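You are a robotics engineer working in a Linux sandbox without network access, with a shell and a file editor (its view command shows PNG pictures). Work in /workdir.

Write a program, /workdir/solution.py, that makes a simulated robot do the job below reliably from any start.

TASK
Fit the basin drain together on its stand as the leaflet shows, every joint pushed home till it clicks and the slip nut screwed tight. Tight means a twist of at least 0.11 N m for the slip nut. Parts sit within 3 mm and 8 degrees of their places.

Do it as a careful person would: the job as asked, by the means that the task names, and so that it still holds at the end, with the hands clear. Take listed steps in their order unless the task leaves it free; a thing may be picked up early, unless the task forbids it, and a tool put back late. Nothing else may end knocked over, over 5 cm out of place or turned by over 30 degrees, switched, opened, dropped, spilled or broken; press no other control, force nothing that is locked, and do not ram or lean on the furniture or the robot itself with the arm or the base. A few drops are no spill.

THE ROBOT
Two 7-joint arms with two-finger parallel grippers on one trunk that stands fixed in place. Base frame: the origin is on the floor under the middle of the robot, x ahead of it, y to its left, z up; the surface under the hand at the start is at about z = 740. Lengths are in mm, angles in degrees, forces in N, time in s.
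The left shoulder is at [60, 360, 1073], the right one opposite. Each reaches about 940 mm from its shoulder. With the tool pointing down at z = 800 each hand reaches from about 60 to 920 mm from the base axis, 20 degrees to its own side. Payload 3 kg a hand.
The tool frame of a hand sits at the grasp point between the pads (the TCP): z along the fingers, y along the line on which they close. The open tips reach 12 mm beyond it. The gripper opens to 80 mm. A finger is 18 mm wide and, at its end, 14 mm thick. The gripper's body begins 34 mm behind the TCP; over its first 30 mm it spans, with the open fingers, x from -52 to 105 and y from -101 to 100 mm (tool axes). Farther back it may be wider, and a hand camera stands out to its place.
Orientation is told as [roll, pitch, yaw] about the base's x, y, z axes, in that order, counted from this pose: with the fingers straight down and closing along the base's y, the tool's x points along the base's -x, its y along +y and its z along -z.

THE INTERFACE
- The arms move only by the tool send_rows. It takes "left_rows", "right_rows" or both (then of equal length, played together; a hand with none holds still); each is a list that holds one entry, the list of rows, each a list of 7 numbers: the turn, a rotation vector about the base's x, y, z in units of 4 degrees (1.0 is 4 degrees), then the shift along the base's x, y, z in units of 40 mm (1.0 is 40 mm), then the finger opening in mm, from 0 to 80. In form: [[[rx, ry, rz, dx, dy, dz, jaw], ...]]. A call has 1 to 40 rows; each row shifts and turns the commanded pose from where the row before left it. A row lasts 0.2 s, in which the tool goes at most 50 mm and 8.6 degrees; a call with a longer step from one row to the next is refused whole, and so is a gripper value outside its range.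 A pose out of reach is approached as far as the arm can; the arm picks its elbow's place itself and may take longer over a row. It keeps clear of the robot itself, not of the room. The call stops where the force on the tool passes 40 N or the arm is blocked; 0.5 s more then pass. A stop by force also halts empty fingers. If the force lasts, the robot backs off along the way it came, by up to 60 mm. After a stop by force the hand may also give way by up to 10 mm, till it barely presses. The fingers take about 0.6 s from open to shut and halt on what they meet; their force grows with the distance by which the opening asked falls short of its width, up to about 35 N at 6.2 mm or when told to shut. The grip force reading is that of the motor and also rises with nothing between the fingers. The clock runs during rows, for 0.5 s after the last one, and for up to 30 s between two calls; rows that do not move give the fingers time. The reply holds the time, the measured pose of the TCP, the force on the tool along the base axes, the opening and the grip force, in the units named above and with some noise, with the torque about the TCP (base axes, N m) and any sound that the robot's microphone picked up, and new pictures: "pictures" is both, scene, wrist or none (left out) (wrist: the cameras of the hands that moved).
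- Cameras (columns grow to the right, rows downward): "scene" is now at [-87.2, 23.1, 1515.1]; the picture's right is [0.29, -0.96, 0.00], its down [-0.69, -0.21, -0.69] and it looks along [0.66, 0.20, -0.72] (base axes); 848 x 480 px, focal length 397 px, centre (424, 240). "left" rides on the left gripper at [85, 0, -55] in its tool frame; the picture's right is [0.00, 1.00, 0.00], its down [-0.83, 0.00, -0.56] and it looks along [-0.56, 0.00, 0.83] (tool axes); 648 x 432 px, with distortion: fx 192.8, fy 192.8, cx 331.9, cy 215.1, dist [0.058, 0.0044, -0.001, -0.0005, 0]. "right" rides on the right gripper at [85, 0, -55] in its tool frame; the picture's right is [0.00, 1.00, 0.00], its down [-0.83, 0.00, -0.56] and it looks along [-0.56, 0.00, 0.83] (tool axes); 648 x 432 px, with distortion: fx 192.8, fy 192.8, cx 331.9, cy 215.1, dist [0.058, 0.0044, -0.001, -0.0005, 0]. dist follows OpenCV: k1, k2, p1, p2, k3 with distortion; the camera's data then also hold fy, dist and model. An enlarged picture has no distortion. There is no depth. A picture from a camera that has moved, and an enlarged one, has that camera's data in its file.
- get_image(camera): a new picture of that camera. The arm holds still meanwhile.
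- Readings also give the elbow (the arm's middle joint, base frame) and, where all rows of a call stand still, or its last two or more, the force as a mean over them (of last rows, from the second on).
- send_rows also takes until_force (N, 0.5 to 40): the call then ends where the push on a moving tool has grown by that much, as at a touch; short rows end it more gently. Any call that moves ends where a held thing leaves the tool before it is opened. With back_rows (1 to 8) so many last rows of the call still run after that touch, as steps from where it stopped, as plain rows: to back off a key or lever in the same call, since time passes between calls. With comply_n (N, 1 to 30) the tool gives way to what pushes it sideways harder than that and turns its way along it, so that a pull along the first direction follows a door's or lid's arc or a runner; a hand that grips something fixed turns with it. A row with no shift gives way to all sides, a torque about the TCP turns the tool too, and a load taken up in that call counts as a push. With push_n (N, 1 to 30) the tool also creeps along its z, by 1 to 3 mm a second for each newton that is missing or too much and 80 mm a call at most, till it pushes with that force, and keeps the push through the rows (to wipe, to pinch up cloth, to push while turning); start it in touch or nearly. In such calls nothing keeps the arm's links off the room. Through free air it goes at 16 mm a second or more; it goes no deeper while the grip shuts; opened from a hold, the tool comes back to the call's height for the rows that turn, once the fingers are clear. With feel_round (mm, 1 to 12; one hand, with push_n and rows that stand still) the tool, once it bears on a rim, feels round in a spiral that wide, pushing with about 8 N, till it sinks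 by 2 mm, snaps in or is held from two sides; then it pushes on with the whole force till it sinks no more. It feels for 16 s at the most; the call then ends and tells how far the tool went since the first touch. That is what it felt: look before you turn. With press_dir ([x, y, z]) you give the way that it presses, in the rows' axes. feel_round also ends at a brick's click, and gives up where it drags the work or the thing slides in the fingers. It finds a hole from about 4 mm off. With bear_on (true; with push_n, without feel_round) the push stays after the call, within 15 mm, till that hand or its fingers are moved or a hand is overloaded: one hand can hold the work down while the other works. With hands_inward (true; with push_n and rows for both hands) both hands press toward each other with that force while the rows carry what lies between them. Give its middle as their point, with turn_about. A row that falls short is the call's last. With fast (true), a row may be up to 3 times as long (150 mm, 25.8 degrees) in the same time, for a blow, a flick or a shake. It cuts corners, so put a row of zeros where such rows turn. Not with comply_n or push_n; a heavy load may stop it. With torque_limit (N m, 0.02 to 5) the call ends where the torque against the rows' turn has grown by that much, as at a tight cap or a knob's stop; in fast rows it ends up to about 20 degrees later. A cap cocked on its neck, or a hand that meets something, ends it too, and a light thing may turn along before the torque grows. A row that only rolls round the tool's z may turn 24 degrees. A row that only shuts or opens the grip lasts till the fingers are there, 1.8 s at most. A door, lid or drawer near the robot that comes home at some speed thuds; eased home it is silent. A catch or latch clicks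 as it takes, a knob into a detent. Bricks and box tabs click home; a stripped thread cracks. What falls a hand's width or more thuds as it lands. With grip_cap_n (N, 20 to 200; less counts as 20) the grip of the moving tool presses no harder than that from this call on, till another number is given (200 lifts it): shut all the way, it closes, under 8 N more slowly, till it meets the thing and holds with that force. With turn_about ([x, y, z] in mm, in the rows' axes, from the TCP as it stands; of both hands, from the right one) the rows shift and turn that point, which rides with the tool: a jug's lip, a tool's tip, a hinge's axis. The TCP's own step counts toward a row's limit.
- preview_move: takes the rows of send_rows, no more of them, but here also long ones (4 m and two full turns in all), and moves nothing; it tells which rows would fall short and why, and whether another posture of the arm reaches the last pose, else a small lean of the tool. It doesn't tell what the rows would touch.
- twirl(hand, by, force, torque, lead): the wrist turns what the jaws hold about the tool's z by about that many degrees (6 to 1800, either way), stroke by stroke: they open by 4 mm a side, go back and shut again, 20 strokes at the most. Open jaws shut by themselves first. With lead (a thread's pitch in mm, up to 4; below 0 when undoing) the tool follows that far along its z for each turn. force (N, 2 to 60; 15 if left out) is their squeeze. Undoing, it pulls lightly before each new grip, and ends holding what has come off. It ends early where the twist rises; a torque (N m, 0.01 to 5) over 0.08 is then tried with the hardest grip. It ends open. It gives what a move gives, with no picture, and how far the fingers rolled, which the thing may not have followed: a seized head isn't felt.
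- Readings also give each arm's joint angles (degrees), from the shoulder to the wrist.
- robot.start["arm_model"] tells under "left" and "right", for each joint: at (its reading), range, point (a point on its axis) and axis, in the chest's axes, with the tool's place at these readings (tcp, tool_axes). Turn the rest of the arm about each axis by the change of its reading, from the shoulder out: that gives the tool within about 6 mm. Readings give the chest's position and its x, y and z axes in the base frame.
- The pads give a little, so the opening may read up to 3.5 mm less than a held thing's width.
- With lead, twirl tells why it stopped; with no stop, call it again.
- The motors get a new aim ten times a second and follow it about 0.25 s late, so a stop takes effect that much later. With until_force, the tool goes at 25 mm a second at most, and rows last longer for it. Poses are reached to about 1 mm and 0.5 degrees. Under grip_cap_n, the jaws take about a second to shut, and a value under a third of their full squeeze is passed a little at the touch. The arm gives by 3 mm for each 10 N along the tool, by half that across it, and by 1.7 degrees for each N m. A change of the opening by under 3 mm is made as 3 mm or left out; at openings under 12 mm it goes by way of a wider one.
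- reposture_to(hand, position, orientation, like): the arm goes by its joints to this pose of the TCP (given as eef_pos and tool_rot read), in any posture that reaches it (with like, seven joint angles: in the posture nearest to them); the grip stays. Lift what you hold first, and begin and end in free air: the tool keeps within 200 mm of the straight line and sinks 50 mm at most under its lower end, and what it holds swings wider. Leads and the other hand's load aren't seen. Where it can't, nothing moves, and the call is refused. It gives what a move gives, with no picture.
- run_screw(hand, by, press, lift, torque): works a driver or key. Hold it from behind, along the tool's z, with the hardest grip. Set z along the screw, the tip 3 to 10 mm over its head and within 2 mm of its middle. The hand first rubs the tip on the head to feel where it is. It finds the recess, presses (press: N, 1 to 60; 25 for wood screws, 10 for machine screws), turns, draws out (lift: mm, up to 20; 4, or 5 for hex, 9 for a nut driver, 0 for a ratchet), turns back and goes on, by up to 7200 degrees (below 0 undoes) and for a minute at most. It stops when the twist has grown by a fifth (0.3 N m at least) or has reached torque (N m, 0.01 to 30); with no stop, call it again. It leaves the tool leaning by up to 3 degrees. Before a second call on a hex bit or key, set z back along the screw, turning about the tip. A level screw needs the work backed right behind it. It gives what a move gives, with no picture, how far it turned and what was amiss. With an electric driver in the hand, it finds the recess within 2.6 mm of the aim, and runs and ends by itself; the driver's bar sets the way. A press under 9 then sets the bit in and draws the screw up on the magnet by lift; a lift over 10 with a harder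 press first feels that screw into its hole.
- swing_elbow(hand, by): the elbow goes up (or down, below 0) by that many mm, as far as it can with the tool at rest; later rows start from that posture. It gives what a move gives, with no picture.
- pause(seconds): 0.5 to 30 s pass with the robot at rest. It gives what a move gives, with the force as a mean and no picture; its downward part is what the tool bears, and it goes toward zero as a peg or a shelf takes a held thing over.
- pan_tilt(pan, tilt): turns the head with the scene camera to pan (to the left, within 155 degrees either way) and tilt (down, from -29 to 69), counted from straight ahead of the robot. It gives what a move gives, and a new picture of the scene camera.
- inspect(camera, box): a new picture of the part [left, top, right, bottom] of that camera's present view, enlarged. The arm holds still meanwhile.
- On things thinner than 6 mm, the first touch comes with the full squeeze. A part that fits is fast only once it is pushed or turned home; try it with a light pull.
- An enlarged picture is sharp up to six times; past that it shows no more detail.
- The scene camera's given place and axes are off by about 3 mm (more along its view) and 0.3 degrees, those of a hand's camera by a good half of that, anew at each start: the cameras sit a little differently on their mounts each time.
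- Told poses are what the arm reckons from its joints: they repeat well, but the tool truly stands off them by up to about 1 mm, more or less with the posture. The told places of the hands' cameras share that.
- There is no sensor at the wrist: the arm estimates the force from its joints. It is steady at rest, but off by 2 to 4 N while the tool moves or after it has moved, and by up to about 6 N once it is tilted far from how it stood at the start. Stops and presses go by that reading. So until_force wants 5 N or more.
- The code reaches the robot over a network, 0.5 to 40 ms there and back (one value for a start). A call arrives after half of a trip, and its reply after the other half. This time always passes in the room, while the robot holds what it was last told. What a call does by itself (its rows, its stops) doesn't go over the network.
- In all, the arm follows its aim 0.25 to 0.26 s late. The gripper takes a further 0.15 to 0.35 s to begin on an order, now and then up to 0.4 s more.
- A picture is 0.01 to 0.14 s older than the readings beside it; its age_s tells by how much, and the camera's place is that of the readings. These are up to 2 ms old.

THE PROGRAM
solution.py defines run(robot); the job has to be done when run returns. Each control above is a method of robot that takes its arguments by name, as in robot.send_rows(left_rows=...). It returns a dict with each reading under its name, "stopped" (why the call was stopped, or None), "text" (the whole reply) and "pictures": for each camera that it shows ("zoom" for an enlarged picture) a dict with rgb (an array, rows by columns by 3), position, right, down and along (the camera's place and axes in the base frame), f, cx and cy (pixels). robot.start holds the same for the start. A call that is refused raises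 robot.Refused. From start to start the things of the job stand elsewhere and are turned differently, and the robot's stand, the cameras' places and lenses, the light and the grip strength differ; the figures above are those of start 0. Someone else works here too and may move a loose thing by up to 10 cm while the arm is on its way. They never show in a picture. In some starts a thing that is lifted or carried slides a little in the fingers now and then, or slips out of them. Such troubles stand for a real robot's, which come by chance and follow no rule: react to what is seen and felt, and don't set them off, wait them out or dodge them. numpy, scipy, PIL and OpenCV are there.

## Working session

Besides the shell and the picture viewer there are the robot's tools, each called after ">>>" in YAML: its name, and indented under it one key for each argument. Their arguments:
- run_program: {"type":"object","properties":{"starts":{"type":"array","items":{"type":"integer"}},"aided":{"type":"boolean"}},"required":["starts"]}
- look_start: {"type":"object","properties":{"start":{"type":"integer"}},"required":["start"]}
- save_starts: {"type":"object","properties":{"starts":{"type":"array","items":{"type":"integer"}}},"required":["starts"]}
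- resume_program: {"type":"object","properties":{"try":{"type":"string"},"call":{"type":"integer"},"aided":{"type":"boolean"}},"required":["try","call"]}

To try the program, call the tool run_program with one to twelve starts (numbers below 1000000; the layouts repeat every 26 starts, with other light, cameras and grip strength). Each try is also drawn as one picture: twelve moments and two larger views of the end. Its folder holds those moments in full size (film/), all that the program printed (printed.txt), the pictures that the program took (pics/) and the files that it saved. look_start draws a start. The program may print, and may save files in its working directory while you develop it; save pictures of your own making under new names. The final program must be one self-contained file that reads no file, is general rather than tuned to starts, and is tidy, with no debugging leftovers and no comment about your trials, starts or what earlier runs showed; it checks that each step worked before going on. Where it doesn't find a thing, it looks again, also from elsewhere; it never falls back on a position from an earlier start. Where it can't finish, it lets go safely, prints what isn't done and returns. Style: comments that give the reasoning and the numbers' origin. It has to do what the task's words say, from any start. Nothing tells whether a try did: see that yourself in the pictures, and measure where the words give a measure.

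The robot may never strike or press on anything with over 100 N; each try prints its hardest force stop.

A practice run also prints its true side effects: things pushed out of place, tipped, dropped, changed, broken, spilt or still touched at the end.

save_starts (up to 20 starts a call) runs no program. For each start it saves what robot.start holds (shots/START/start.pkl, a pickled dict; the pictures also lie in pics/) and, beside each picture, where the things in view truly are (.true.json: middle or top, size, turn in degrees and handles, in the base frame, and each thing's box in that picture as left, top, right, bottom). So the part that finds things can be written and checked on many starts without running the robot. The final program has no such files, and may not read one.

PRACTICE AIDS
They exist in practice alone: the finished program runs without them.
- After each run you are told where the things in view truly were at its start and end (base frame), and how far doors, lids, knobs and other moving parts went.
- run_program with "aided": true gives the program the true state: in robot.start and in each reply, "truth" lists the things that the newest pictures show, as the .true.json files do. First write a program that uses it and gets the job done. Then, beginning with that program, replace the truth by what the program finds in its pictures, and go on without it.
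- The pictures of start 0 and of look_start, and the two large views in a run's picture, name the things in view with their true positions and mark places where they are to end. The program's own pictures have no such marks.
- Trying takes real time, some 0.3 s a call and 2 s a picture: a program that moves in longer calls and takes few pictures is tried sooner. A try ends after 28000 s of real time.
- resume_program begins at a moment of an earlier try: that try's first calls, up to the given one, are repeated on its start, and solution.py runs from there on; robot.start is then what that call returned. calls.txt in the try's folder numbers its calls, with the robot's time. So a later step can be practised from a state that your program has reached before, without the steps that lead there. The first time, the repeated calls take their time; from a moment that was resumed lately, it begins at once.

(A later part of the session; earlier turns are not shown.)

```bash
cd /workdir/dev; cat e_job.py
```

```text
# ------------------------------------------------------------------------------------------ robot

class Trouble(Exception):
    """A step did not work out; the job takes a fresh look and tries again."""


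HANDS = ('left', 'right')
PARKED = {'left': (450, 480, 1170), 'right': (450, -330, 1150)}  # there neither arm hides the bench from the head


def other(hand):
    return HANDS[hand == 'left']


class Load:
    """A part in a hand: hold is its pose in the tool frame, width the one at which it is gripped."""

    def __init__(self, hand, name, hold, width):
        self.hand, self.name, self.hold, self.width, self.part = hand, name, hold, width, PARTS[name]
        self.tried, self.failures = False, 0  # whether it has touched its joint, and how often fitting it was broken off

    def balls(self):
        return balls_at(self.hold[None], load_balls(self.part))[0]


class Body:
    """The robot's calls, in terms of poses."""

    def __init__(self, robot):
        self.robot, self.now = robot, dict(robot.start)
        chest = pose(np.array(self.now['chest axes']).T, self.now['chest position'])
        self.arms = {hand: Arm(self.now['arm_model'][hand], chest) for hand in HANDS}
        self.lenses = dict(self.now['pictures'])
        self.mounts = {hand: inv(self.tool(hand)) @ self.camera_pose(hand) for hand in HANDS}
        self.jaws = {hand: 80.0 for hand in HANDS}
        self.offsets = {}  # how far each hand's camera sits off its told place, in the tool frame
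        self.retreats = {}  # for a hand that is in among things, the pose to which it can come out
        self.load = None
        self.clicks = 0  # joints heard to snap home since the last part was taken, less those heard to pop apart

    def camera_pose(self, camera):
        lens = self.lenses[camera]
        return pose(np.array([lens['right'], lens['down'], lens['along']]).T, lens['position'])

    def tool(self, hand):
        R = Rotation.from_euler('xyz', self.now[hand + '_tool_rot'], degrees=True).as_matrix()
        return pose(R @ TOOL_DOWN, self.now[hand + '_eef_pos'])

    def joints(self, hand):
        return np.array(self.now[hand + '_joint angles'], float)

    def width(self, hand):
        return float(self.now[hand + '_grip_width'])

    def carries(self, hand):
        return self.load is not None and self.load.hand == hand

    def carried(self):
        """The pose of the part that is being carried."""
        return self.tool(self.load.hand) @ self.load.hold

    def hand_balls(self, hand):
        return np.vstack([hand_balls(self.width(hand))] + ([self.load.balls()] if self.carries(hand) else []))

    def balls(self, hand, Q=None):
        """The arm, its hand and its load as balls, as they stand or in each of the postures Q."""
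        tools, links = self.arms[hand].balls(self.joints(hand)[None] if Q is None else Q)
        return np.concatenate([links, balls_at(tools, self.hand_balls(hand))], 1)

    def call(self, control, **arguments):
        try:
            reply = getattr(self.robot, control)(**arguments)
        except self.robot.Refused as refusal:
            raise Trouble(f'{control} was refused: {refusal}') from None
        self.now.update(reply)
        sounds = ''.join(line for line in reply['text'].splitlines() if line.startswith('heard'))
        self.clicks += sounds.count('snap') - sounds.count('pop')
        if self.load and self.clicks < 1:
            hand = self.load.hand
            if f'({hand} hand): the held thing left' in reply['text'] or self.width(hand) < self.load.width - 12:
                self.unload()
                raise Trouble('the part slipped out of the fingers')
        if 'pop' in sounds:
            raise Trouble('a joint came apart')
        return reply

    def unload(self):
        """Without their load, the fingers can't come out the way it went in, but only along their own axis."""
        hand, self.load = self.load.hand, None
        if hand in self.retreats:
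            self.retreats[hand] = backed(self.tool(hand), BACK_OFF)

    def rows(self, hand, count, turn_by=np.zeros(3), shift_by=np.zeros(3), **options):
        row = [*map(float, turn_by / 4 / count), *map(float, shift_by / 40 / count), float(self.jaws[hand])]
        return self.call('send_rows', **{hand + '_rows': [[row] * count]}, pictures='none', **options)

    def move(self, hand, T, pace=20.0, spin=6.0, about=np.zeros(3), **options):
        """Straight to the pose T, by pace mm or spin degrees a row; tells why the move was stopped, if it was.

        about: the point of the tool frame that goes straight while the tool turns.
        """
        tool = self.tool(hand)
        shift_by, turn_by = gap(tool @ shift(about), T @ shift(about))
        count = int(np.clip(np.ceil(max(norm(shift_by) / pace, norm(turn_by) / spin)), 1, 40))
        if about.any():
            options['turn_about'] = (tool[:3, :3] @ about).tolist()
        return self.rows(hand, count, turn_by, shift_by, **options)['stopped']

    def aim(self, hand, T, within=0.6, tries=2):
        """Takes out what is left after a move, which ends up to 1 mm and 0.5 degrees off; a degree counts as 2 mm."""
        for _ in range(tries):
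            shift_by, turn_by = gap(self.tool(hand), T)
            if max(norm(shift_by), 2 * norm(turn_by)) > within:
                self.move(hand, T)

    def set_jaws(self, hand, opening):
        if opening > 0 and self.carries(hand):
            self.unload()
        if opening != self.jaws[hand]:
            self.jaws[hand] = opening
            self.rows(hand, 1)

    def grip(self, hand, width):
        self.set_jaws(hand, 0)
        if not -5 < self.width(hand) - width < 2:  # the pads give by up to 3.5 mm
            raise Trouble('the fingers did not close on the part')

    def press(self, hand, way, force, count, **options):
        """An arm that presses down also thrusts outward, by 0.3 of the force; leaning the way inward by 0.15 takes that out."""
        outward = unit((self.tool(hand)[:3, 3] - self.arms[hand].points[0]) * [1, 1, 0])
        self.rows(hand, count, push_n=force, press_dir=unit(way + 0.15 * way[2] * outward).tolist(), **options)

    def swing(self, hand, q):
        """To the posture q, in pieces short enough for the arm to go straight in its joints."""
        start = self.joints(hand)
        change = np.abs(q - start)
        pieces = 1 + int(max(change[:6].max() / 50, change[6] / 120))
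        if self.carries(hand):  # a long piece reaches 400 mm/s, and a load that slips then is flung far
            tracks = place(self.arms[hand].chain(np.linspace(start, q, 10))[0] @ self.load.hold, self.load.part.skin)
            pieces = max(pieces, 1 + int(norm(np.diff(tracks, axis=0), axis=2).sum(0).max() / 70))
        for posture in np.linspace(start, q, pieces + 1)[1:] if change.max() > 3.5 else ():
            T = self.arms[hand].chain(posture[None])[0][0]
            R = T[:3, :3] @ TOOL_DOWN
            angles = [heading(R[2, :0:-1]), -float(np.degrees(np.arcsin(np.clip(R[2, 0], -1, 1)))), heading(R[:, 0])]
            reply = self.call('reposture_to', hand=hand, position=T[:3, 3].tolist(), orientation=angles, like=posture.tolist())
            if reply['stopped']:
                self.bumped(hand)

    def bumped(self, hand):
        """Something is there that the cameras missed: for the rest of the step, that slant of the tool is shunned."""
        self.arms[hand].whim += self.tool(hand)[:3, :3]
        raise Trouble(f'the {hand} arm met something on its way')

    def enlarge(self, camera, low, high):
        """The enlarged picture of what lies between two directions (right, down; per unit of depth)."""
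        lens = self.lenses[camera]
        size = lens['rgb'].shape[1::-1]
        low, high = (np.clip(np.array([lens['cx'], lens['cy']]) + lens['f'] * np.array(d), 0, size) for d in (low, high))
        if (high - low).min() < 20:
            raise Trouble('the camera does not see that place')
        return self.call('inspect', camera=camera, box=[int(c) for c in (*low, *high)])['pictures']['zoom']

    def look(self, hand, P, margin):
        """A view of the hand's camera that holds the points P with margin mm round them."""
        q = place(inv(self.tool(hand) @ self.mounts[hand]), P)
        depth = np.maximum(q[:, 2:], 30)
        picture = self.enlarge(hand, ((q[:, :2] - margin) / depth).min(0), ((q[:, :2] + margin) / depth).max(0))
        view = View([picture], hand_shape(self.width(hand) + 1).at(self.tool(hand)))
        view.eye += self.tool(hand)[:3, :3] @ self.offsets.get(hand, np.zeros(3))
        return view

    def see_fingers(self, hand):
        """The hand's camera sits up to 5 mm off its told place; the open fingers show by how much."""
        tool, shape = self.tool(hand), finger_edges(self.width(hand))
        view = View([self.enlarge(hand, (-0.77, 0.05), (0.77, 0.62))])
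        slides = np.mgrid[-8:9:2.0, -6:7:2.0, -8:9:2.0].reshape(3, -1).T @ tool[:3, :3].T
        scores = view.along_creases(view.creases(tool[:3, 3]), *view.outline(shape.at(tool), Shape()), slides)
        likely = slides[np.argsort(-scores)[:40]]
        fits = [settle(view, shape, moved(tool, slide), (9, 9, 9, 0.01, 0.01, 0.01), Shape(), 2.0) for slide in likely]
        T, edges = max(fits, key=lambda result: result[1])
        if edges > 0.65:
            self.offsets[hand] = -(inv(tool) @ T)[:3, 3]

    def overview(self):
        """The work area from the head, in two enlarged halves: about 0.9 mm a pixel."""
        if norm(np.subtract(self.now['head pan, tilt'], (0, 42))) > 1:
            self.lenses['scene'] = self.call('pan_tilt', pan=0, tilt=42)['pictures']['scene']
        return View([self.enlarge('scene', (left, -0.18), (left + 0.665, 0.196)) for left in (-0.82, -0.34)])


# -------------------------------------------------------------------------------------- workplace

# Merits: what counts as a glimpse of a part, as enough to show that it is still there, and as leaving no doubt.
# The wood's edges can pass for a part up to 0.5, and the chrome tailpiece, which mirrors the wood, may get no more.
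FOUND, SURE, PLAIN = 0.38, 0.5, 0.65
WORK_AREA = (480, -320, 1150, 830)  # of the bench, as (x, y, x, y)
LOOKOUTS = (('left', 230), ('left', 540), ('right', -90))  # each hand sees a strip of it 440 mm wide
# The surest first: what is found is left out of the picture when the next is sought.
SEARCH_ORDER = ('medium pipe', 'long pipe', 'short pipe', 'cap', 'trap', 'stand', 'tee', 'adapter', 'leaflet',
                'slip nut', 'tailpiece')


class Workplace(Body):
    """Knows what stands where, and moves the arms round it."""

    def __init__(self, robot):
        super().__init__(robot)
        self.parts = dict(PARTS)  # the stand's entry grows by what is fitted
        self.at = {}              # the poses of the stand, the leaflet and the loose parts
        self.fitted = {}          # the fitted parts' poses in the stand's frame
        self.lost = set()         # what the hands' cameras have to seek, as the head is not sure of it or was wrong about it
        self.rough = set()        # what only the head has seen: its camera is off by up to 25 mm on the bench
        self.bias = np.zeros(3)   # that error, as far as the hands' cameras have shown it
        self.offered = None       # the part that has been held to its joint, and so may have stayed there if it slipped
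        self.slack = 0.0          # how much of the room wanted the present plan gives up
        self.wall = self.front = None  # the y of the wall on the left, and the x from which on the bench is known to be

    def attach(self, name, seat):
        """Takes down where a part sits on the stand; None, that it doesn't."""
        self.fitted = {part: T for part, T in {**self.fitted, name: seat}.items() if T is not None}
        self.parts['stand'] = make_stand(self.assembly())

    def assembly(self, *but):
        return sum((PARTS[name].shape.at(T) for name, T in self.fitted.items() if name not in but), Shape())

    def shapes(self, *but):
        return [self.parts[name].shape.at(T) for name, T in self.at.items() if name not in but]

    def others(self, *but):
        return sum(self.shapes(*but), Shape())

    def room(self, hand, *but, also=(), slack=0.0):
        clutter = Shape().box([450, -900, BENCH_Z], [1200, -330, BENCH_Z + 100])  # somebody else's things lie there
        things = [*self.shapes(*but), *also, clutter, Balls(self.balls(other(hand))[0])]
        if not self.load and self.offered not in (None, *self.at, *self.fitted):
            things.append(PARTS[self.offered].shape.at(self.at['stand'] @ JOINTS[self.offered].rest))
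        return Room(things, self.wall or np.inf, self.slack + slack)

    def travel(self, hand, q):
        route = find_route(self.arms[hand], self.room(hand), self.joints(hand), q, self.hand_balls(hand))
        if route is None:
            raise Trouble('no free way for the arm')
        for posture in route:
            self.swing(hand, posture)

    def park(self, hand, spot=None):
        """Takes the arm out of the head's view; but a load stays low over the bench, in case it should slip."""
        T = self.tool(hand)
        if self.wall is None and T[1, 3] > 600:  # it may start between two studs of the wall: straight out of there first
            self.move(hand, moved(T, (600 - T[1, 3]) * EY))
        if not self.carries(hand):
            return self.travel(hand, self.arms[hand].solve(pose(TOOL_DOWN, spot or PARKED[hand])[None])[0][0])
        side = self.wall - 190 if hand == 'left' else -210
        tools = np.array([pose(R, (self.front + x, side, z)) for R in (T[:3, :3], TOOL_DOWN)
                          for x in (120, 170) for z in range(860, 1100, 40)])
        costs, postures = rate(self.arms[hand], self.room(hand, slack=-15), [(tools, self.hand_balls(hand))])
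        if np.isfinite(costs).any():
            self.travel(hand, postures[(costs + tools[:, 2, 3] / 100).argmin()])

    def seek(self, view, name, area, expected=None):
        """The best pose and merit of a thing in the area of the bench, or else on its joint, short of home."""
        part, others = self.parts[name], self.others(name)
        if name != 'leaflet' and expected is None:  # only that stands beyond the hands' reach
            area = (*area[:2], min(area[2], 1000), area[3])
        finds = [search(view, part, others, area, expected)]
        for short in (1, 9, 17) if name == self.offered else ():
            guess = self.at['stand'] @ moved(JOINTS[name].rest, -short * JOINTS[name].way)
            T, edges = settle(view, part.shape, guess, (3, 3, 3, 2, 2, 2), others, 5.0)
            finds.append((T, merit(view, part, T, others, edges)))
        return max(finds, key=lambda found: found[1])

    def is_on_joint(self, name):
        return name in self.at and norm(gap(self.at[name], self.at['stand'] @ JOINTS[name].rest)[0]) < 30

    def survey(self):
        """Parks the arms and finds every thing afresh, as somebody may have moved it; with a load, only the stand."""
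< truncated lines 279-699 >
...   def draw_stand(self, by):
        """Slides the stand, which the left hand holds."""
        if norm(by) > 20:
            was = self.tool('left')
            self.move('left', moved(was, by), pace=5, until_force=20)
            by = gap(was, self.tool('left'))[0] * [1, 1, 0]
            self.at['stand'], self.retreats['left'] = moved(self.at['stand'], by), moved(self.retreats['left'], by)
            self.drawn += by

    def slide_stand(self, by):
        if norm(by) > 20:
            self.steady_stand(by)
            self.let_go('left')
            self.see_stand('left', PARTS['stand'].shape.skin(), turned=4.0)  # it turns a little as it slides

    def vantage(self, tool, posture):
        """A posture near the tool's pose from which its camera sees the joint past the load and the fingers."""
        load, hand = self.load, self.load.hand
        stand = self.parts['stand'].shape.at(self.at['stand'])
        seated = load.part.shape.at(self.at['stand'] @ JOINTS[load.name].seat)
        steps = np.array([tool[:3, :3] @ [0, side, -back] + up * EZ
                          for back in (0, 70, 140) for side in (0, -60, 60, -110, 110) for up in (25, 60)])
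        tools = moved(np.tile(tool, (len(steps), 1, 1)), steps)
        postures, free = self.arms[hand].solve(tools, posture)
        room = self.room(hand)
        free &= room.clearance(self.arms[hand].balls(postures)[1]) > 0
        for share in (0.25, 0.5, 0.75, 1.0):  # the way from there to the joint is straight
            free &= room.around(moved(tools, (share - 1) * steps), self.hand_balls(hand)) > 8 * share

        def in_sight(i):
            camera = tools[i] @ self.mounts[hand]
            P = stand.outline(camera[:3, 3])[0]
            P = P[seated.distance(P) < 35]
            q = place(inv(camera), P)
            screen = (hand_shape(load.width) + load.part.shape.at(load.hold)).at(tools[i]) + self.others('stand')
            seen = (np.abs(q[:, :2]) < q[:, 2:] * [1.3, 0.9]).all(1) & ~screen.hides(P, camera[:3, 3])
            return seen.mean() - (norm(steps[i]) + 3 * steps[i] @ self.arms[hand].whim[0]) / 600

        return postures[max(np.flatnonzero(free), key=in_sight, default=0)]

    def bring(self):
        """Carries the load to where its hand sees the joint; False if it can't be fitted as it is held."""
        load, hand = self.load, self.load.hand

        def rate_at(arm, room, seat, stations):
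            path = stations(seat @ grasps_of(load.name).alike @ inv(load.hold), load.width)
            costs, postures = rate(arm, room, path)
            return costs + JOINTS[load.name].blindness(path[0][0]), postures, np.array([tools for tools, _ in path])

        options = [(costs.min(), stand, postures[costs.argmin()], paths[:, costs.argmin()])
                   for stand, costs, postures, paths in self.rate_fits(hand, load.name, rate_at)]
        cost, stand, posture, path = min(options, key=lambda option: option[0], default=(np.inf, None, None, None))
        if np.isinf(cost):
            return False
        if JOINTS[load.name].level:
            self.park(hand)
            self.steady_stand(gap(self.at['stand'], stand)[0], self.balls(hand, self.arms[hand].solve(path, posture)[0]))
        self.travel(hand, self.vantage(path[0], posture))
        return True

    def line_up(self, seat, way):
        """Holds the load before its joint; gives the tool's pose at home, and whether the load had shifted in the fingers."""
        load, hand = self.load, self.load.hand
        for looks in range(4):
            home = load.part.nearest(seat, self.carried()) @ inv(load.hold)
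            if not self.arms[hand].solve(moved(home, (GIVE - 2 * SLACK) * way)[None], self.joints(hand))[1][0]:
                raise Trouble(f'the joint is out of reach as the {load.name} sits in the fingers')
            self.retreats.setdefault(hand, self.tool(hand))
            if self.move(hand, moved(home, -(JOINTS[load.name].depth + STAND_OFF) * way), pace=12, until_force=20):
                raise Trouble(f'the {load.name} met something on its way')
            self.retreats[hand] = self.tool(hand)
            if self.see_hold():
                return load.part.nearest(seat, self.carried()) @ inv(load.hold), looks > 0
        raise Trouble(f'the {load.name} does not keep still in the fingers')

    def feel_in(self, seat, way):
        """Feels for the way in by light touches, which drag nothing sideways; gives the tool's pose at home.

        The part may shift in the fingers meanwhile, so it is looked at again after every five
        touches, and when it sticks on the way in.  From half way on it is rather pushed on than drawn
        back, as a wedged part can pull the one before it out.
        """
        load, hand, depth = self.load, self.load.hand, JOINTS[self.load.name].depth
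        across = unit(np.cross(way, seat[:3, 3] - (self.tool(hand) @ self.mounts[hand])[:3, 3]))
        k, stuck = 0, False
        for _ in TOUCHES:
            if k % 5 == 0 or stuck:
                home, shifted = self.line_up(seat, way)
                if shifted:  # then the last touches told nothing
                    k, stuck = k - 3 if k > 5 else 0, False
            load.tried, aim = True, moved(home, TOUCHES[k] @ [np.cross(across, way), across])
            self.move(hand, moved(aim, -(depth + 6) * way), pace=5)
            self.aim(hand, moved(aim, -(depth + 6) * way), 0.8 if k else 0.5)
            self.move(hand, moved(aim, 2 * way), pace=0.8, until_force=6)  # faster, and the lag would add 10 N
            short = gap(self.tool(hand), home)[0] @ way
            if short < (depth - 5 if stuck else 7) or short < 10.5 and self.see_hold():
                return home
            stuck = short < depth - 5
            k += not stuck
        raise Trouble(f'the {load.name} found no way in')

    def click(self, home, way):
        """Pushes till the joint clicks; tells whether it did."""
        load, hand, retreat = self.load, self.load.hand, self.retreats[self.load.hand]
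        for attempt in range(3):
            if attempt:  # let go, the part finds the socket's line; and taken higher, the fingertips can't be what bears
                self.set_jaws(hand, self.width(hand) + 8)
                self.move(hand, moved(self.tool(hand), -2 * way))
                self.grip(hand, load.width)
                load.hold = inv(self.tool(hand)) @ moved(self.tool(hand) @ load.hold, 2 * way)
                self.load, self.retreats[hand] = load, retreat
            for force in (18, 30, 30):  # a joint takes up to 25 N, and friction some more
                if self.clicks < 1:
                    self.press(hand, way, force, 8)
            if attempt and self.clicks < 1:
                self.rows(hand, 4, shift_by=2 * way)  # up to 7 N more
            self.press(hand, way, 5, 8)  # else the arm would spring forward when the fingers open
            jammed = gap(self.tool(hand), home)[0] @ way > 8 + 2 * attempt  # that far out, it might fall if let go
            if self.clicks > 0 or jammed:
                break
        return self.clicks > 0

    def push_home(self):
        load, hand, joint = self.load, self.load.hand, JOINTS[self.load.name]
        self.see_hold()
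        seat = self.see_joint(hand, load.name)  # one camera, held one way, sees joint and load: its errors cancel
        way = (seat @ inv(joint.seat))[:3, :3] @ joint.way
        self.offered = load.name
        home = self.feel_in(seat, way)

        def short_by():
            return gap(self.tool(hand), home)[0] @ way

        self.retreats[hand] = moved(self.tool(hand), (short_by() - joint.depth - STAND_OFF) * way)
        for _ in range(5) if load.name == 'tee' and self.clicks < 1 else ():
            astray = gap(self.tool(hand), home)[1][2]
            if abs(astray) > 0.2:
                self.move(hand, turn(EZ, astray, self.carried()[:3, 3]) @ self.tool(hand))
        if load.name == 'tailpiece':  # it has no click, but a ledge stops it
            self.press(hand, way, 8, 10)
        if not (self.click(home, way) if joint.clicks else load.name == 'slip nut' or abs(short_by()) < 4):
            raise Trouble(f'the {load.name} did not go home')
        self.attach(load.name, joint.rest)
        self.let_go(hand)
        if load.name == 'tailpiece':
            self.see_tailpiece(hand)
        if joint.level:
            self.park(hand)
            self.draw_stand(-self.drawn)
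            self.let_go('left')

    def see_tailpiece(self, hand):
        """Checks that it stands on the ledge; if it stands higher, it is a loose part again."""
        part, seat = PARTS['tailpiece'], self.at['stand'] @ JOINTS['tailpiece'].seat
        view = self.look(hand, place(seat, part.skin), 20)
        rest = self.assembly('tailpiece').at(self.at['stand'])
        T, edges = settle(view, part.shape, seat, (2, 2, 6, 2, 2, 2), rest, 6.0)
        if edges < 0.45 or T[2, 3] > seat[2, 3] + 5:
            self.attach('tailpiece', None)
            if edges >= 0.45:
                self.at['tailpiece'] = T
            raise Trouble('the tailpiece does not stand in the adapter')

    def fit(self, name):
        if name == 'slip nut' and self.is_on_joint(name):  # it only had to fall there anyway
            del self.at[name]
            self.attach(name, NUT_LOOSE)
        if name in self.fitted:  # the setback came after it had gone home
            return None
        onto = JOINTS[name].onto
        if self.clicks < 0 and [onto] == list(self.fitted)[-1:]:  # drawn back, it has pulled the part before it out
            self.attach(onto, None)
            self.clicks, self.offered = 0, onto
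        if onto in JOINTS:
            self.fit(onto)
        if self.load:  # if it did not go in though no shift shows, or again and again, the bench sets it straight
            self.load.failures += 1
            if self.load.name != name or self.load.failures > 2 or self.load.tried and self.see_hold():
                self.put_down()
        if self.is_on_joint(name):
            self.take_off(name)
        for _ in range(4):
            places = None if self.load else self.take(name)
            if places is None and self.bring():
                return self.push_home()
            self.put_down(places)
        raise Trouble(f'no grasp serves to fit the {name}')

    # ---- screwing the nut down

    def see_nut(self, hand):
        """Refines the stand's pose, and tells how far the nut has gone down the thread."""
        nut = PARTS['slip nut']
        view = self.see_stand(hand, place(NUT_LOOSE, nut.skin), turned=4.0)
        rest = make_stand(self.assembly('slip nut')).shape.at(self.at['stand'])
        guesses = [self.at['stand'] @ NUT_LOOSE @ shift(-down * EZ) for down in (0, NUT_TRAVEL / 2, NUT_TRAVEL)]
        fits = [settle(view, nut.shape, guess, (0.5, 0.5, 5, 0.3, 0.3, 0.1), rest, 4.0) for guess in guesses]
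        T, edges = max(fits, key=lambda result: result[1])
        if edges < 0.4:
            raise Trouble('the slip nut is not on its thread')
        self.attach('slip nut', shift([*NUT_LOOSE[:2, 3], (inv(self.at['stand']) @ T)[2, 3]]))
        return NUT_LOOSE[2, 3] - self.fitted['slip nut'][2, 3]

    def wind(self, hand, first, arc, down):
        """Turns the nut on by some 300 degrees, in strokes from the pose first less down; tells whether it came tight.

        The torque's reading wanders by up to 0.3 N m, so a rise of 0.4 N m is at least the 0.11 asked.
        It counts only where it stops two strokes running at their outset.  They are slow, as the stop
        comes 0.25 s late, and from about 1 N m on the stand turns along.
        """
        axis, stalls, turned = NUT_AHEAD * EZ, 0, 0.0
        self.approach(hand, moved(first, -down * EZ))
        for _ in range(300 // arc + 4):
            self.grip(hand, 54)
            start = self.tool(hand)
            stopped = self.move(hand, turn(EZ, -arc, place(start, axis[None])[0]) @ start, spin=2, about=axis, torque_limit=0.4)
            angle = norm(gap(start, self.tool(hand))[1])
            turned, stalls = turned + angle, stalls + 1 if stopped and angle < 12 else 0
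            self.set_jaws(hand, NUT_OPEN)
            self.move(hand, moved(first, -min(down + NUT_PITCH * turned / 360, NUT_TRAVEL) * EZ), about=axis)
            if stalls == 2 or turned > 280 and not stopped:
                break
        self.back_away()
        return stalls == 2

    def tighten(self):
        def centre():  # high on the nut: the adapter's collar below is just as wide
            return place(self.at['stand'] @ NUT_LOOSE, np.zeros((1, 3)))[0] * [1, 1, 0] + (BENCH_Z + NUT_LOOSE[2, 3] + 14) * EZ

        stand = make_stand(self.assembly('slip nut')).shape.at(self.at['stand'])
        for self.slack in (0.0, SLACK):
            plan = plan_strokes(self.arms, {hand: self.room(hand, 'stand', also=[stand]) for hand in HANDS}, centre())
            if plan:
                break
        else:
            raise Trouble('no way to turn the slip nut')
        hand, first, arc, posture = plan
        was, stalled = centre(), False
        self.travel(hand, posture)
        for _ in range(8):  # the strokes nudge the stand, so it is looked at again and again
            self.set_jaws(hand, 72)
            down = float(np.clip(self.see_nut(hand), 0, NUT_TRAVEL))
            if stalled and down > NUT_TRAVEL - 2.5:
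                return
            stalled = self.wind(hand, moved(first, centre() - was), arc, down)
        raise Trouble('the slip nut did not come tight')

    # ---- the whole

    def persist(self, step, tries=8):
        """Does a step after a fresh look at the bench, again if need be; gives what stands in its way, or None."""
        chance = np.random.default_rng(0)
        for failures in range(tries):
            for arm in self.arms.values():  # one failure may be bad luck; after two, other grasps and views are tried
                arm.whim = arm.whim * (failures > 0) + chance.normal(0, 0.35, (3, 3)) * (failures > 1)
            try:
                self.back_away()
                self.survey()
                return step()
            except Trouble as trouble:
                print(f'Setback: {trouble}.')
                last = trouble
        return last


def run(robot):
    job = Job(robot)
    steps = [(f'fit the {name}', functools.partial(job.fit, name)) for name in JOINTS]
    steps.insert(list(JOINTS).index('slip nut') + 1, ('tighten the slip nut', job.tighten))
    steps.append(('put the stand back', lambda: job.slide_stand(-job.drawn)))
    for done, (_, step) in enumerate(steps):
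        trouble = job.persist(step)
        if trouble:
            print(f'Stopped, as {trouble}.  Not done:', '; '.join(words for words, _ in steps[done:]))
            break
    job.persist(lambda: job.load and job.put_down(), tries=2)
```

```bash
cd /workdir/dev; sed -n 275,500p e_job.py
```

```text
        return name in self.at and norm(gap(self.at[name], self.at['stand'] @ JOINTS[name].rest)[0]) < 30

    def survey(self):
        """Parks the arms and finds every thing afresh, as somebody may have moved it; with a load, only the stand."""
        for hand in HANDS:
            self.park(hand)
            if hand not in self.offsets and self.jaws[hand] == 80:
                self.see_fingers(hand)
        view = self.overview()
        view.eye += self.bias
        settled = {*self.fitted, *{'leaflet'} & set(self.at)}  # later on, the drain hides too much of the leaflet
        names = ['stand'] if self.load else [name for name in SEARCH_ORDER if name not in settled]
        merits = dict.fromkeys(names, 0.0)
        for name in filter(self.at.__contains__, names):
            seen, merits[name] = confirm(view, self.parts[name], self.at[name], self.others(name), reach=9.0)
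            if merits[name] >= SURE and norm(gap(self.at[name], seen)[0]) > 6:
                self.at[name] = seen
                self.rough.add(name)
            if view.in_sight(self.parts[name].face.at(self.at[name]), self.others(name)) < 0.8:
                merits[name] = max(merits[name], SURE - 0.05)  # partly hidden, it stays there till surely seen elsewhere
        for name in names:
            if merits[name] < SURE:
                T, merit = self.seek(view, name, WORK_AREA)
                if merit >= np.clip(merits[name] + 0.1, FOUND, SURE):
                    self.at[name], merits[name] = T, merit
                    self.rough.add(name)
                self.lost = self.lost | {name} if merits[name] < PLAIN else self.lost - {name}
        if self.wall is None:
            self.wall = wall_line(view, self.others())
        if self.front is None and 'stand' in self.at:
            with contextlib.suppress(Trouble):  # this shows the head's error before a hand comes near to anything
                self.see_stand('left', PARTS['stand'].shape.skin())
        self.look_out(merits)
        self.need('stand', 'leaflet')
        self.front = self.front or self.others().skin()[:, 0].min()

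    def look_out(self, merits):
        """The hands' cameras seek what the head is not sure of, first where it is thought to be."""
        hunches = {name: place(self.at[name], PARTS[name].middle[None])[0] for name in self.lost & set(self.at)}
        for hand, y in sorted(LOOKOUTS, key=lambda strip: min((abs(strip[1] - p[1]) for p in hunches.values()), default=0)):
            missing = [name for name in merits if name in self.lost]
            if missing and not self.carries(hand):
                self.park(hand, (600, y, 1120))
                area = (WORK_AREA[0], y - 220, WORK_AREA[2], y + 220)
                corners = [[x, side, BENCH_Z] for x in (520, 950) for side in area[1::2]]
                view = self.look(hand, np.array(corners + [[900, y, BENCH_Z + 110]]), 30)  # and the tallest part's top
                for name in missing:
                    T, merit = self.seek(view, name, area)
                    if merit >= FOUND and norm(place(T, PARTS[name].middle[None])[0] - hunches.get(name, np.inf)) < 25:
                        merit += 0.2  # two views hardly err alike
                    if merit >= max(merits[name] + 0.05, FOUND):
                        self.at[name], merits[name] = T, merit
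                        self.rough.discard(name)
                    if merits[name] >= PLAIN:
                        self.lost.discard(name)
                self.park(hand)

    def need(self, *names):
        for name in names:
            if name not in self.at:
                raise Trouble(f'the {name} is nowhere to be seen')

    def note(self, name, T):
        """Takes down a pose seen by a hand.  What the head got wrong here, it got wrong for the neighbours too."""
        error = gap(self.at[name], T)[0] * [1, 1, 0]
        if name in self.rough and norm(error) < (15 if self.bias.any() else 45):  # more than that, and it was moved
            self.bias += error
            self.wall += error[1]
            for neighbour in self.rough:
                self.at[neighbour] = moved(self.at[neighbour], error)
        self.rough.discard(name)
        self.lost.discard(name)
        self.at[name] = T

    def see_part(self, hand, name):
        """Refines the pose of a part on the bench with the hand's camera."""
        part, was = PARTS[name], self.at[name]
        x, y, _ = place(was, part.middle[None])[0]
        view = self.look(hand, place(was, part.skin), 22)
        T, merit = self.seek(view, name, (x - 25, y - 25, x + 26, y + 26), expected=was)
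        if merit < FOUND:
            del self.at[name]
            self.lost.add(name)
            raise Trouble(f'the {name} is not where it was')
        self.note(name, part.nearest(T, was))

    def see_stand(self, hand, near, margin=50, turned=1.0):
        """Refines the stand's pose with the hand's camera, by what lies round the points near (in its frame).

        turned: by how many degrees its heading may be off.
        """
        T = self.at['stand']
        T = shift([*T[:2, 3], BENCH_Z]) @ turn(EZ, heading(T[:3, 0]))
        view = self.look(hand, place(T, near), margin)
        others = self.others('stand') + (self.load.part.shape.at(self.carried()) if self.load else Shape())
        shape, pivot = self.parts['stand'].shape, place(T, near).mean(0)
        height = 0.25 if hand in self.offsets else 2.0  # it stands on the bench: what is in doubt is the camera's height

        def fit(guess):
            return settle(view, shape, guess, (10, 10, height, 0.1, 0.1, turned), others, 7.0, pivot=pivot)

        slides = np.mgrid[-36:37:3.0, -36:37:3.0, 0:1].reshape(3, -1).T
        P, across = view.outline(shape.at(T), others)
        slide = slides[view.along_creases(view.creases(pivot), P, across, slides).argmax()] if len(P) else slides[0]
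        still, slid = fit(T), fit(moved(T, slide))
        T, edges = slid if slid[1] > still[1] + 0.03 else still
        if edges < 0.4:
            raise Trouble('the stand is not where it was')
        self.note('stand', T)
        return view

    def see_joint(self, hand, name):
        """Where the part has to go, going by what it is fitted onto: the parts sit up to 2 degrees askew in each other."""
        joint = JOINTS[name]
        if name == 'tee':  # it stays as it is turned, and half a degree is 2 mm at the trap's far end
            self.see_stand(hand, PARTS['stand'].shape.skin(), 10)
        view = self.see_stand(hand, place(joint.seat, PARTS[name].skin), turned=0.01 if name == 'tee' else 1.0)
        stand = self.at['stand']
        if joint.onto == 'stand':
            return stand @ joint.seat
        mouth, was = place(stand, joint.mouth(PARTS[name])[None]), stand @ self.fitted[joint.onto]
        others = self.others('stand') + self.assembly(joint.onto).at(stand) + PARTS[name].shape.at(self.carried())
        T = settle(view, PARTS[joint.onto].shape, was, (1.2, 1.2, 1.2, 2, 2, 2), others, 3.0, pivot=mouth[0])[0]
        way, tilt = stand[:3, :3] @ joint.way, gap(was, T)[1]
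        tilt -= way * (tilt @ way)
        # The joint's play takes up the first degree, so that the errors don't add up along the drain.
        seat = turn(unit(tilt), max(norm(tilt) - 1, 0), mouth[0]) @ stand @ joint.seat
        return moved(seat, (place(T @ inv(was), mouth) - mouth)[0])

    def see_hold(self):
        """Refines the load's pose in the hand, and tells whether it was seen to sit much as reckoned.

        Between flat pads a part can slide and swivel, but hardly move across them.
        """
        load, tool = self.load, self.tool(self.load.hand)
        view = self.look(load.hand, place(self.carried(), load.part.skin), 15)

        def in_sight(hold):
            return view.outline(load.part.shape.at(tool @ hold), Shape())

        def on_pads(holds):
            """The pads' corners are 13 mm from their middle; the tee and the trap can't slide far."""
            pads = place(inv(holds), PADS[None])[..., 0, :]
            if load.part.is_round:
                return norm(pads[..., :2], axis=-1) < 13
            return norm(pads - place(inv(load.hold), PADS[None]), axis=-1) < 30

        def fit(hold, reach, play=(5, 2, 5, 1.5, 6, 3)):
            """Far from the old hold it has to fit better; and it gains nothing by showing little of the part."""
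            T, edges = settle(view, load.part.shape, tool @ hold, play, Shape(), reach, tool[:3, :3], tool[:3, 3])
            hold = inv(tool) @ T
            edges *= on_pads(hold).all() * min(len(in_sight(hold)[0]) / (0.8 * len(in_sight(load.hold)[0]) + 1), 1)
            across = place(hold @ inv(load.hold), PADS[None])[0, 1]
            return edges - 0.002 * norm(gap(load.hold, hold)[1]) - 0.02 * abs(across), edges, hold

        def best(fits):
            return max(fits, key=lambda result: result[0])

        creases, guesses = view.creases(tool[:3, 3]), []
        grid = np.mgrid[-45:46:3.0, 0:1, -45:46:3.0].reshape(3, -1).T
        for angle in range(-60, 61, 4):
            hold = turn(EY, angle, PADS) @ load.hold
            P, across = in_sight(hold)
            slides = grid[on_pads(moved(np.tile(hold, (len(grid), 1, 1)), grid))]
            if len(P):
                thinned = np.diff(np.floor(np.cumsum(view.shares(P)) / 1.5), prepend=-1) > 0
                scores = view.along_creases(creases, P[thinned], across[thinned], slides @ tool[:3, :3].T)
                guesses.append((scores.max() * np.sqrt(thinned.sum()), moved(hold, slides[scores.argmax()])))
        guesses.sort(key=lambda guess: -guess[0])
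        shifted = best(fit(hold, 6) for hold in [load.hold] + [hold for _, hold in guesses[:6]])
        for _ in range(3):  # a rim may have been taken for its neighbour: nearer, farther or swivelled may fit better
            hold, sight = shifted[2], unit(place(shifted[2], load.part.middle[None])[0] - HAND_CAMERA)
            better = best(fit(moved(turn(EY, angle, hold[:3, 3]) @ hold, by * sight), 3)
                          for angle, by in ((-4, 0), (4, 0), (0, -5), (0, 5)))
            if better[0] < shifted[0] + 0.005:
                break
            shifted = better
        still = fit(load.hold, 3, (2, 2, 2, 1, 1, 1))
        _, edges, hold = shifted if shifted[0] > still[0] + 0.04 else still
        if edges < 0.4:
            return False
        shift_by, turn_by = gap(load.hold, hold)
        load.hold = load.part.nearest(hold, load.hold)
        return norm(shift_by) < 3 and norm(turn_by) < 2


# -------------------------------------------------------------------------------------------- job

class Job(Workplace):
    def __init__(self, robot):
        super().__init__(robot)
        self.cleared = set()  # the parts that have been moved out of the way
        self.drawn = np.zeros(3)  # how far the stand has been drawn from its place

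    def approach(self, hand, T, back=HOVER - 15):
        """From the hover to a pose next to things: slowly, so that a touch ends the move gently."""
        self.move(hand, backed(T, back))
        self.retreats[hand] = self.tool(hand)
        if self.move(hand, T, until_force=14):
            self.bumped(hand)
        self.aim(hand, T, 1.0)

    def let_go(self, hand):
        self.set_jaws(hand, min(80.0, self.width(hand) + 16))
        self.move(hand, backed(self.tool(hand), BACK_OFF))
        self.retreats.pop(hand, None)

    def back_away(self):
        """Brings the hands out from among things; a carried part stays in its hand."""
        for hand in sorted(self.retreats, reverse=True):
            if not self.carries(hand) and self.jaws[hand] == 0 and self.width(hand) > 10:
                self.set_jaws(hand, min(80.0, self.width(hand) + 16))
            self.move(hand, self.retreats.pop(hand), pace=8)

    # ---- taking a part

    def stand_slides(self, by, *but):
        """Whether the stand has room to be drawn that far."""
        feet = place(self.at['stand'], np.mgrid[-70:276:23, -65:66:26, 15:16].reshape(3, -1).T)
        swept = np.vstack([feet + share * by for share in np.linspace(1, 0, int(norm(by) / 35), endpoint=False)])
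        return self.others('stand', *but).distance(swept).min() > 8 and swept[:, 0].min() > self.front - 20

    def stand_places(self, name):
        """Where the stand may be for this joint, with a cost.  For a level one it can be drawn toward the right arm."""
        stand = self.at['stand']
        pulls = [(stand @ turn(EZ, angle))[:3, 0] * by for angle in (0, -25, -50) for by in (36, 71, 106) if JOINTS[name].level]
```

```bash
cd /workdir/dev; sed -n 500,702p e_job.py
```

```text
        pulls = [(stand @ turn(EZ, angle))[:3, 0] * by for angle in (0, -25, -50) for by in (36, 71, 106) if JOINTS[name].level]
        return [(stand, 0.0)] + [(moved(stand, by), 0.5 + norm(by) / 100) for by in pulls if self.stand_slides(by, name)]

    def rate_fits(self, hand, name, rate_at):
        """For each place of the stand: that place, and what rate_at(arm, room, seat, stations) says with its cost added."""
        joint = JOINTS[name]
        if joint.level and hand == 'left':  # it has to hold the stand
            return
        for stand, extra in self.stand_places(name):
            room = self.room(hand, name, 'stand', also=[self.parts['stand'].shape.at(stand)], slack=SLACK if self.load else 0.0)
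            stations = functools.partial(fit_stations, way=stand[:3, :3] @ joint.way, depth=joint.depth)
            costs, *rest = rate_at(self.arms[hand], room, stand @ joint.seat, stations)
            yield stand, costs + extra, *rest

    def fit_costs(self, hand, name):
        """What it costs that hand to fit the part, for each kind of grasp."""
        grasps = grasps_of(name)

        def rate_at(arm, room, seat, stations):
            return rate_grasps(arm, room, grasps, seat[None], stations)

        blind = JOINTS[name].blindness(JOINTS[name].seat @ grasps.poses)
        tables = [costs[0] + blind for _, costs, _ in self.rate_fits(hand, name, rate_at)]
        return grasps.by_kind(np.min([np.full(len(grasps.poses), np.inf), *tables], axis=0))

    def plan(self, name, to_fit=True, drag=False):
        """Where nothing can be done with all the room wanted, some of that is given up."""
        free = np.zeros(grasps_of(name).kinds.max() + 1)
        for self.slack in (0.0, SLACK):
            costs = {hand: self.fit_costs(hand, name) if to_fit else free for hand in HANDS}
            if any(np.isfinite(costs[hand]).any() for hand in HANDS):
                rooms = {hand: self.room(hand, name) for hand in HANDS}
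                plan = (plan_drag if drag else plan_pick)(self.arms, rooms, name, self.at[name], costs, self.front)
                if plan:
                    return plan
        return None

    def make_way(self, name):
        """Where no grasp serves: moves a loose part, the stand or the part itself; the least bother first."""
        if not (self.clear_away(name) or self.stand_aside(name) or self.drag(name)
                or self.clear_away(name, drag=True) or self.stand_aside(name, drag=True)):
            raise Trouble(f'no way to take the {name}')
        self.survey()

    def clear_away(self, name, drag=False):
        """If the loose parts are what keeps the hands from this one, puts the nearest elsewhere; tells whether it did."""
        loose = {part: self.at.pop(part) for part in list(self.at) if part in JOINTS and part != name}
        helps = self.plan(name, drag=drag)
        self.at.update(loose)
        if helps:
            ends = place(np.array([self.at[name], self.at['stand'] @ JOINTS[name].seat]), PARTS[name].middle[None])[:, 0]
            for part in sorted(loose, key=lambda part: PARTS[part].shape.at(loose[part]).distance(ends).min()):
                if part not in self.cleared and self.plan(part, to_fit=False):
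                    self.cleared.add(part)
                    self.take(part, to_fit=False)
                    self.put_down()
                    return True
        return False

    def drag(self, name):
        """Draws the part with the fingertips to where it is better placed; False if that can't be done."""
        plan = self.plan(name, drag=True)
        if plan is None:
            return False
        hand, hold, pull, posture = plan
        self.set_jaws(hand, ASTRIDE)
        self.travel(hand, posture)
        self.see_part(hand, name)
        self.approach(hand, moved(self.at[name] @ hold, 20 * EZ), HOVER - 30)
        self.move(hand, moved(self.at[name] @ hold, -8 * EZ), pace=2, until_force=5)
        self.rows(hand, 2, shift_by=-2 * EZ)  # some 10 N; held at that height, the arm can't sink if the tips slide off
        self.rows(hand, 40, shift_by=pull)
        self.retreats[hand] = moved(self.tool(hand), 45 * EZ)
        self.at[name] = moved(self.at[name], pull)
        self.back_away()
        return True

    def stand_aside(self, name, drag=False):
        """The drain may keep the arm from a part that fell behind it: draws the stand nearer if that helps."""
        stand = self.at['stand']
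        for by in np.array([[-80, 0, 0], [-140, 0, 0], [-110, 110, 0], [-110, -110, 0], [-30, 170, 0]]):
            if 'tee' in self.fitted and self.stand_slides(by):
                self.at['stand'] = moved(stand, by)
                helps = self.plan(name, drag=drag)
                self.at['stand'] = stand
                if helps:
                    self.slide_stand(by)
                    return True
        return False

    def take(self, name, to_fit=True):
        """Picks the part up.  Where that grasp doesn't serve to fit it, gives the poses to put it down in."""
        grasps = grasps_of(name)
        for _ in range(6):
            self.need(name)
            plan = self.plan(name, to_fit)
            if plan is None:
                self.make_way(name)
                continue
            hand, index, posture, places = plan
            width = grasps.widths[index]
            self.park(other(hand))
            self.set_jaws(hand, open_for(width))
            self.travel(hand, posture)
            self.see_part(hand, name)
            tool = self.at[name] @ grasps.poses[index]
            shift_by, turn_by = gap(self.tool(hand), backed(tool, HOVER))
            costs = rate(self.arms[hand], self.room(hand, name, slack=SLACK), pick_stations(tool[None], width))[0]
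            if norm(shift_by) < 25 and norm(turn_by) < 12 and np.isfinite(costs[0]):
                break
        else:
            raise Trouble(f'no settled way to take the {name}')
        self.seize(hand, name, index)
        del self.retreats[hand]
        self.move(hand, moved(self.tool(hand), 40 * EZ), pace=10)
        self.see_hold()
        return places

    def seize(self, hand, name, index):
        grasps = grasps_of(name)
        self.approach(hand, self.at[name] @ grasps.poses[index])
        self.grip(hand, grasps.widths[index])
        self.load = Load(hand, name, inv(self.tool(hand)) @ self.at.pop(name), grasps.widths[index])
        self.clicks, self.offered = 0, None

    def take_off(self, name):
        """Takes a part that has stayed on its joint, and draws it off to begin anew."""
        joint, grasps, T = JOINTS[name], grasps_of(name), self.at[name]
        off = -(joint.depth + STAND_OFF) * self.at['stand'][:3, :3] @ joint.way

        def stations(tools, width):
            return pick_stations(tools, width)[:3] + [(moved(tools, off), hand_balls(width))]

        options = []
        for hand in HANDS[joint.level:]:  # at a level joint, the left hand has to hold the stand
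            (costs,), (postures,) = rate_grasps(self.arms[hand], self.room(hand, name, slack=SLACK), grasps, T[None], stations)
            options.append((costs.min(), hand, costs.argmin(), postures[costs.argmin()]))
        cost, hand, index, posture = min(options, key=lambda option: option[0])
        if np.isinf(cost):
            raise Trouble(f'no way to take the {name}')
        self.set_jaws(hand, open_for(grasps.widths[index]))
        if joint.level:
            path = np.array([tool for tool, _ in stations(T @ grasps.poses[index], grasps.widths[index])])
            self.steady_stand(np.zeros(3), self.balls(hand, self.arms[hand].solve(path, posture)[0]))
        self.travel(hand, posture)
        self.see_part(hand, name)
        self.seize(hand, name, index)
        self.offered, self.retreats[hand] = name, moved(self.tool(hand), off)
        self.back_away()
        self.park(other(hand))

    def put_down(self, places=None):
        """Sets the load down in the first of the poses that the arm manages well, or wherever there is room."""
        load, hand = self.load, self.load.hand
        room = self.room(hand, slack=SLACK)
        anywhere = places is None
        if anywhere:
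            places = np.concatenate(list(spare_places(room, load.part, self.front)))
        alike = grasps_of(load.name).alike
        tools = (places[:, None] @ alike).reshape(-1, 4, 4) @ inv(load.hold)
        path = pick_stations(moved(tools, (8 if anywhere else 2) * EZ), load.width)[::-1]
        costs, postures = rate(self.arms[hand], room, path)
        costs += np.repeat(np.linspace(0, 1.5, len(places)), len(alike))
        if not np.isfinite(costs).any():
            if anywhere:
                raise Trouble(f'no place to put the {load.name} down')
            return self.put_down()
        goal = tools[costs.argmin()] @ load.hold
        self.travel(hand, postures[costs.argmin()])
        self.see_hold()
        tool = load.part.nearest(goal, self.carried()) @ inv(load.hold)
        if not self.move(hand, moved(tool, 12 * EZ), pace=5, until_force=10):
            self.move(hand, moved(tool, -8 * EZ), pace=2, until_force=5)
        self.at[load.name] = goal
        self.let_go(hand)
        self.park(hand)

    # ---- fitting it

    def steady_stand(self, by, keep_clear=()):
        """The left hand takes the tee, as the stand slides at 5 N, and draws the stand that far."""
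        grasps, tee = grasps_of('tee'), self.fitted['tee']
        room = self.room('left', also=[Balls(balls - [*by, -10]) for balls in keep_clear])

        def stations(tools, width):  # where the stand has been drawn to, only the arm's reach and its wrist count
            wrist = hand_balls(width)[-3:]
            return pick_stations(tools, width)[:3] + [(backed(moved(tools, by), back), wrist) for back in (0, BACK_OFF)]

        costs, postures = rate_grasps(self.arms['left'], room, grasps, (self.at['stand'] @ tee)[None], stations)
        index = (costs[0] + np.abs(grasps.poses[:, 2, 3] - 7.2) / 60).argmin()  # best at the height of the push
        if np.isinf(costs[0, index]):
            raise Trouble('no way to hold the stand')
        self.set_jaws('left', open_for(grasps.widths[index]))
        self.travel('left', postures[0, index])
        self.see_stand('left', place(tee, PARTS['tee'].skin))
        self.approach('left', self.at['stand'] @ tee @ grasps.poses[index])
        self.grip('left', grasps.widths[index])
        self.draw_stand(by)

    def draw_stand(self, by):
        """Slides the stand, which the left hand holds."""
        if norm(by) > 20:
            was = self.tool('left')
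```

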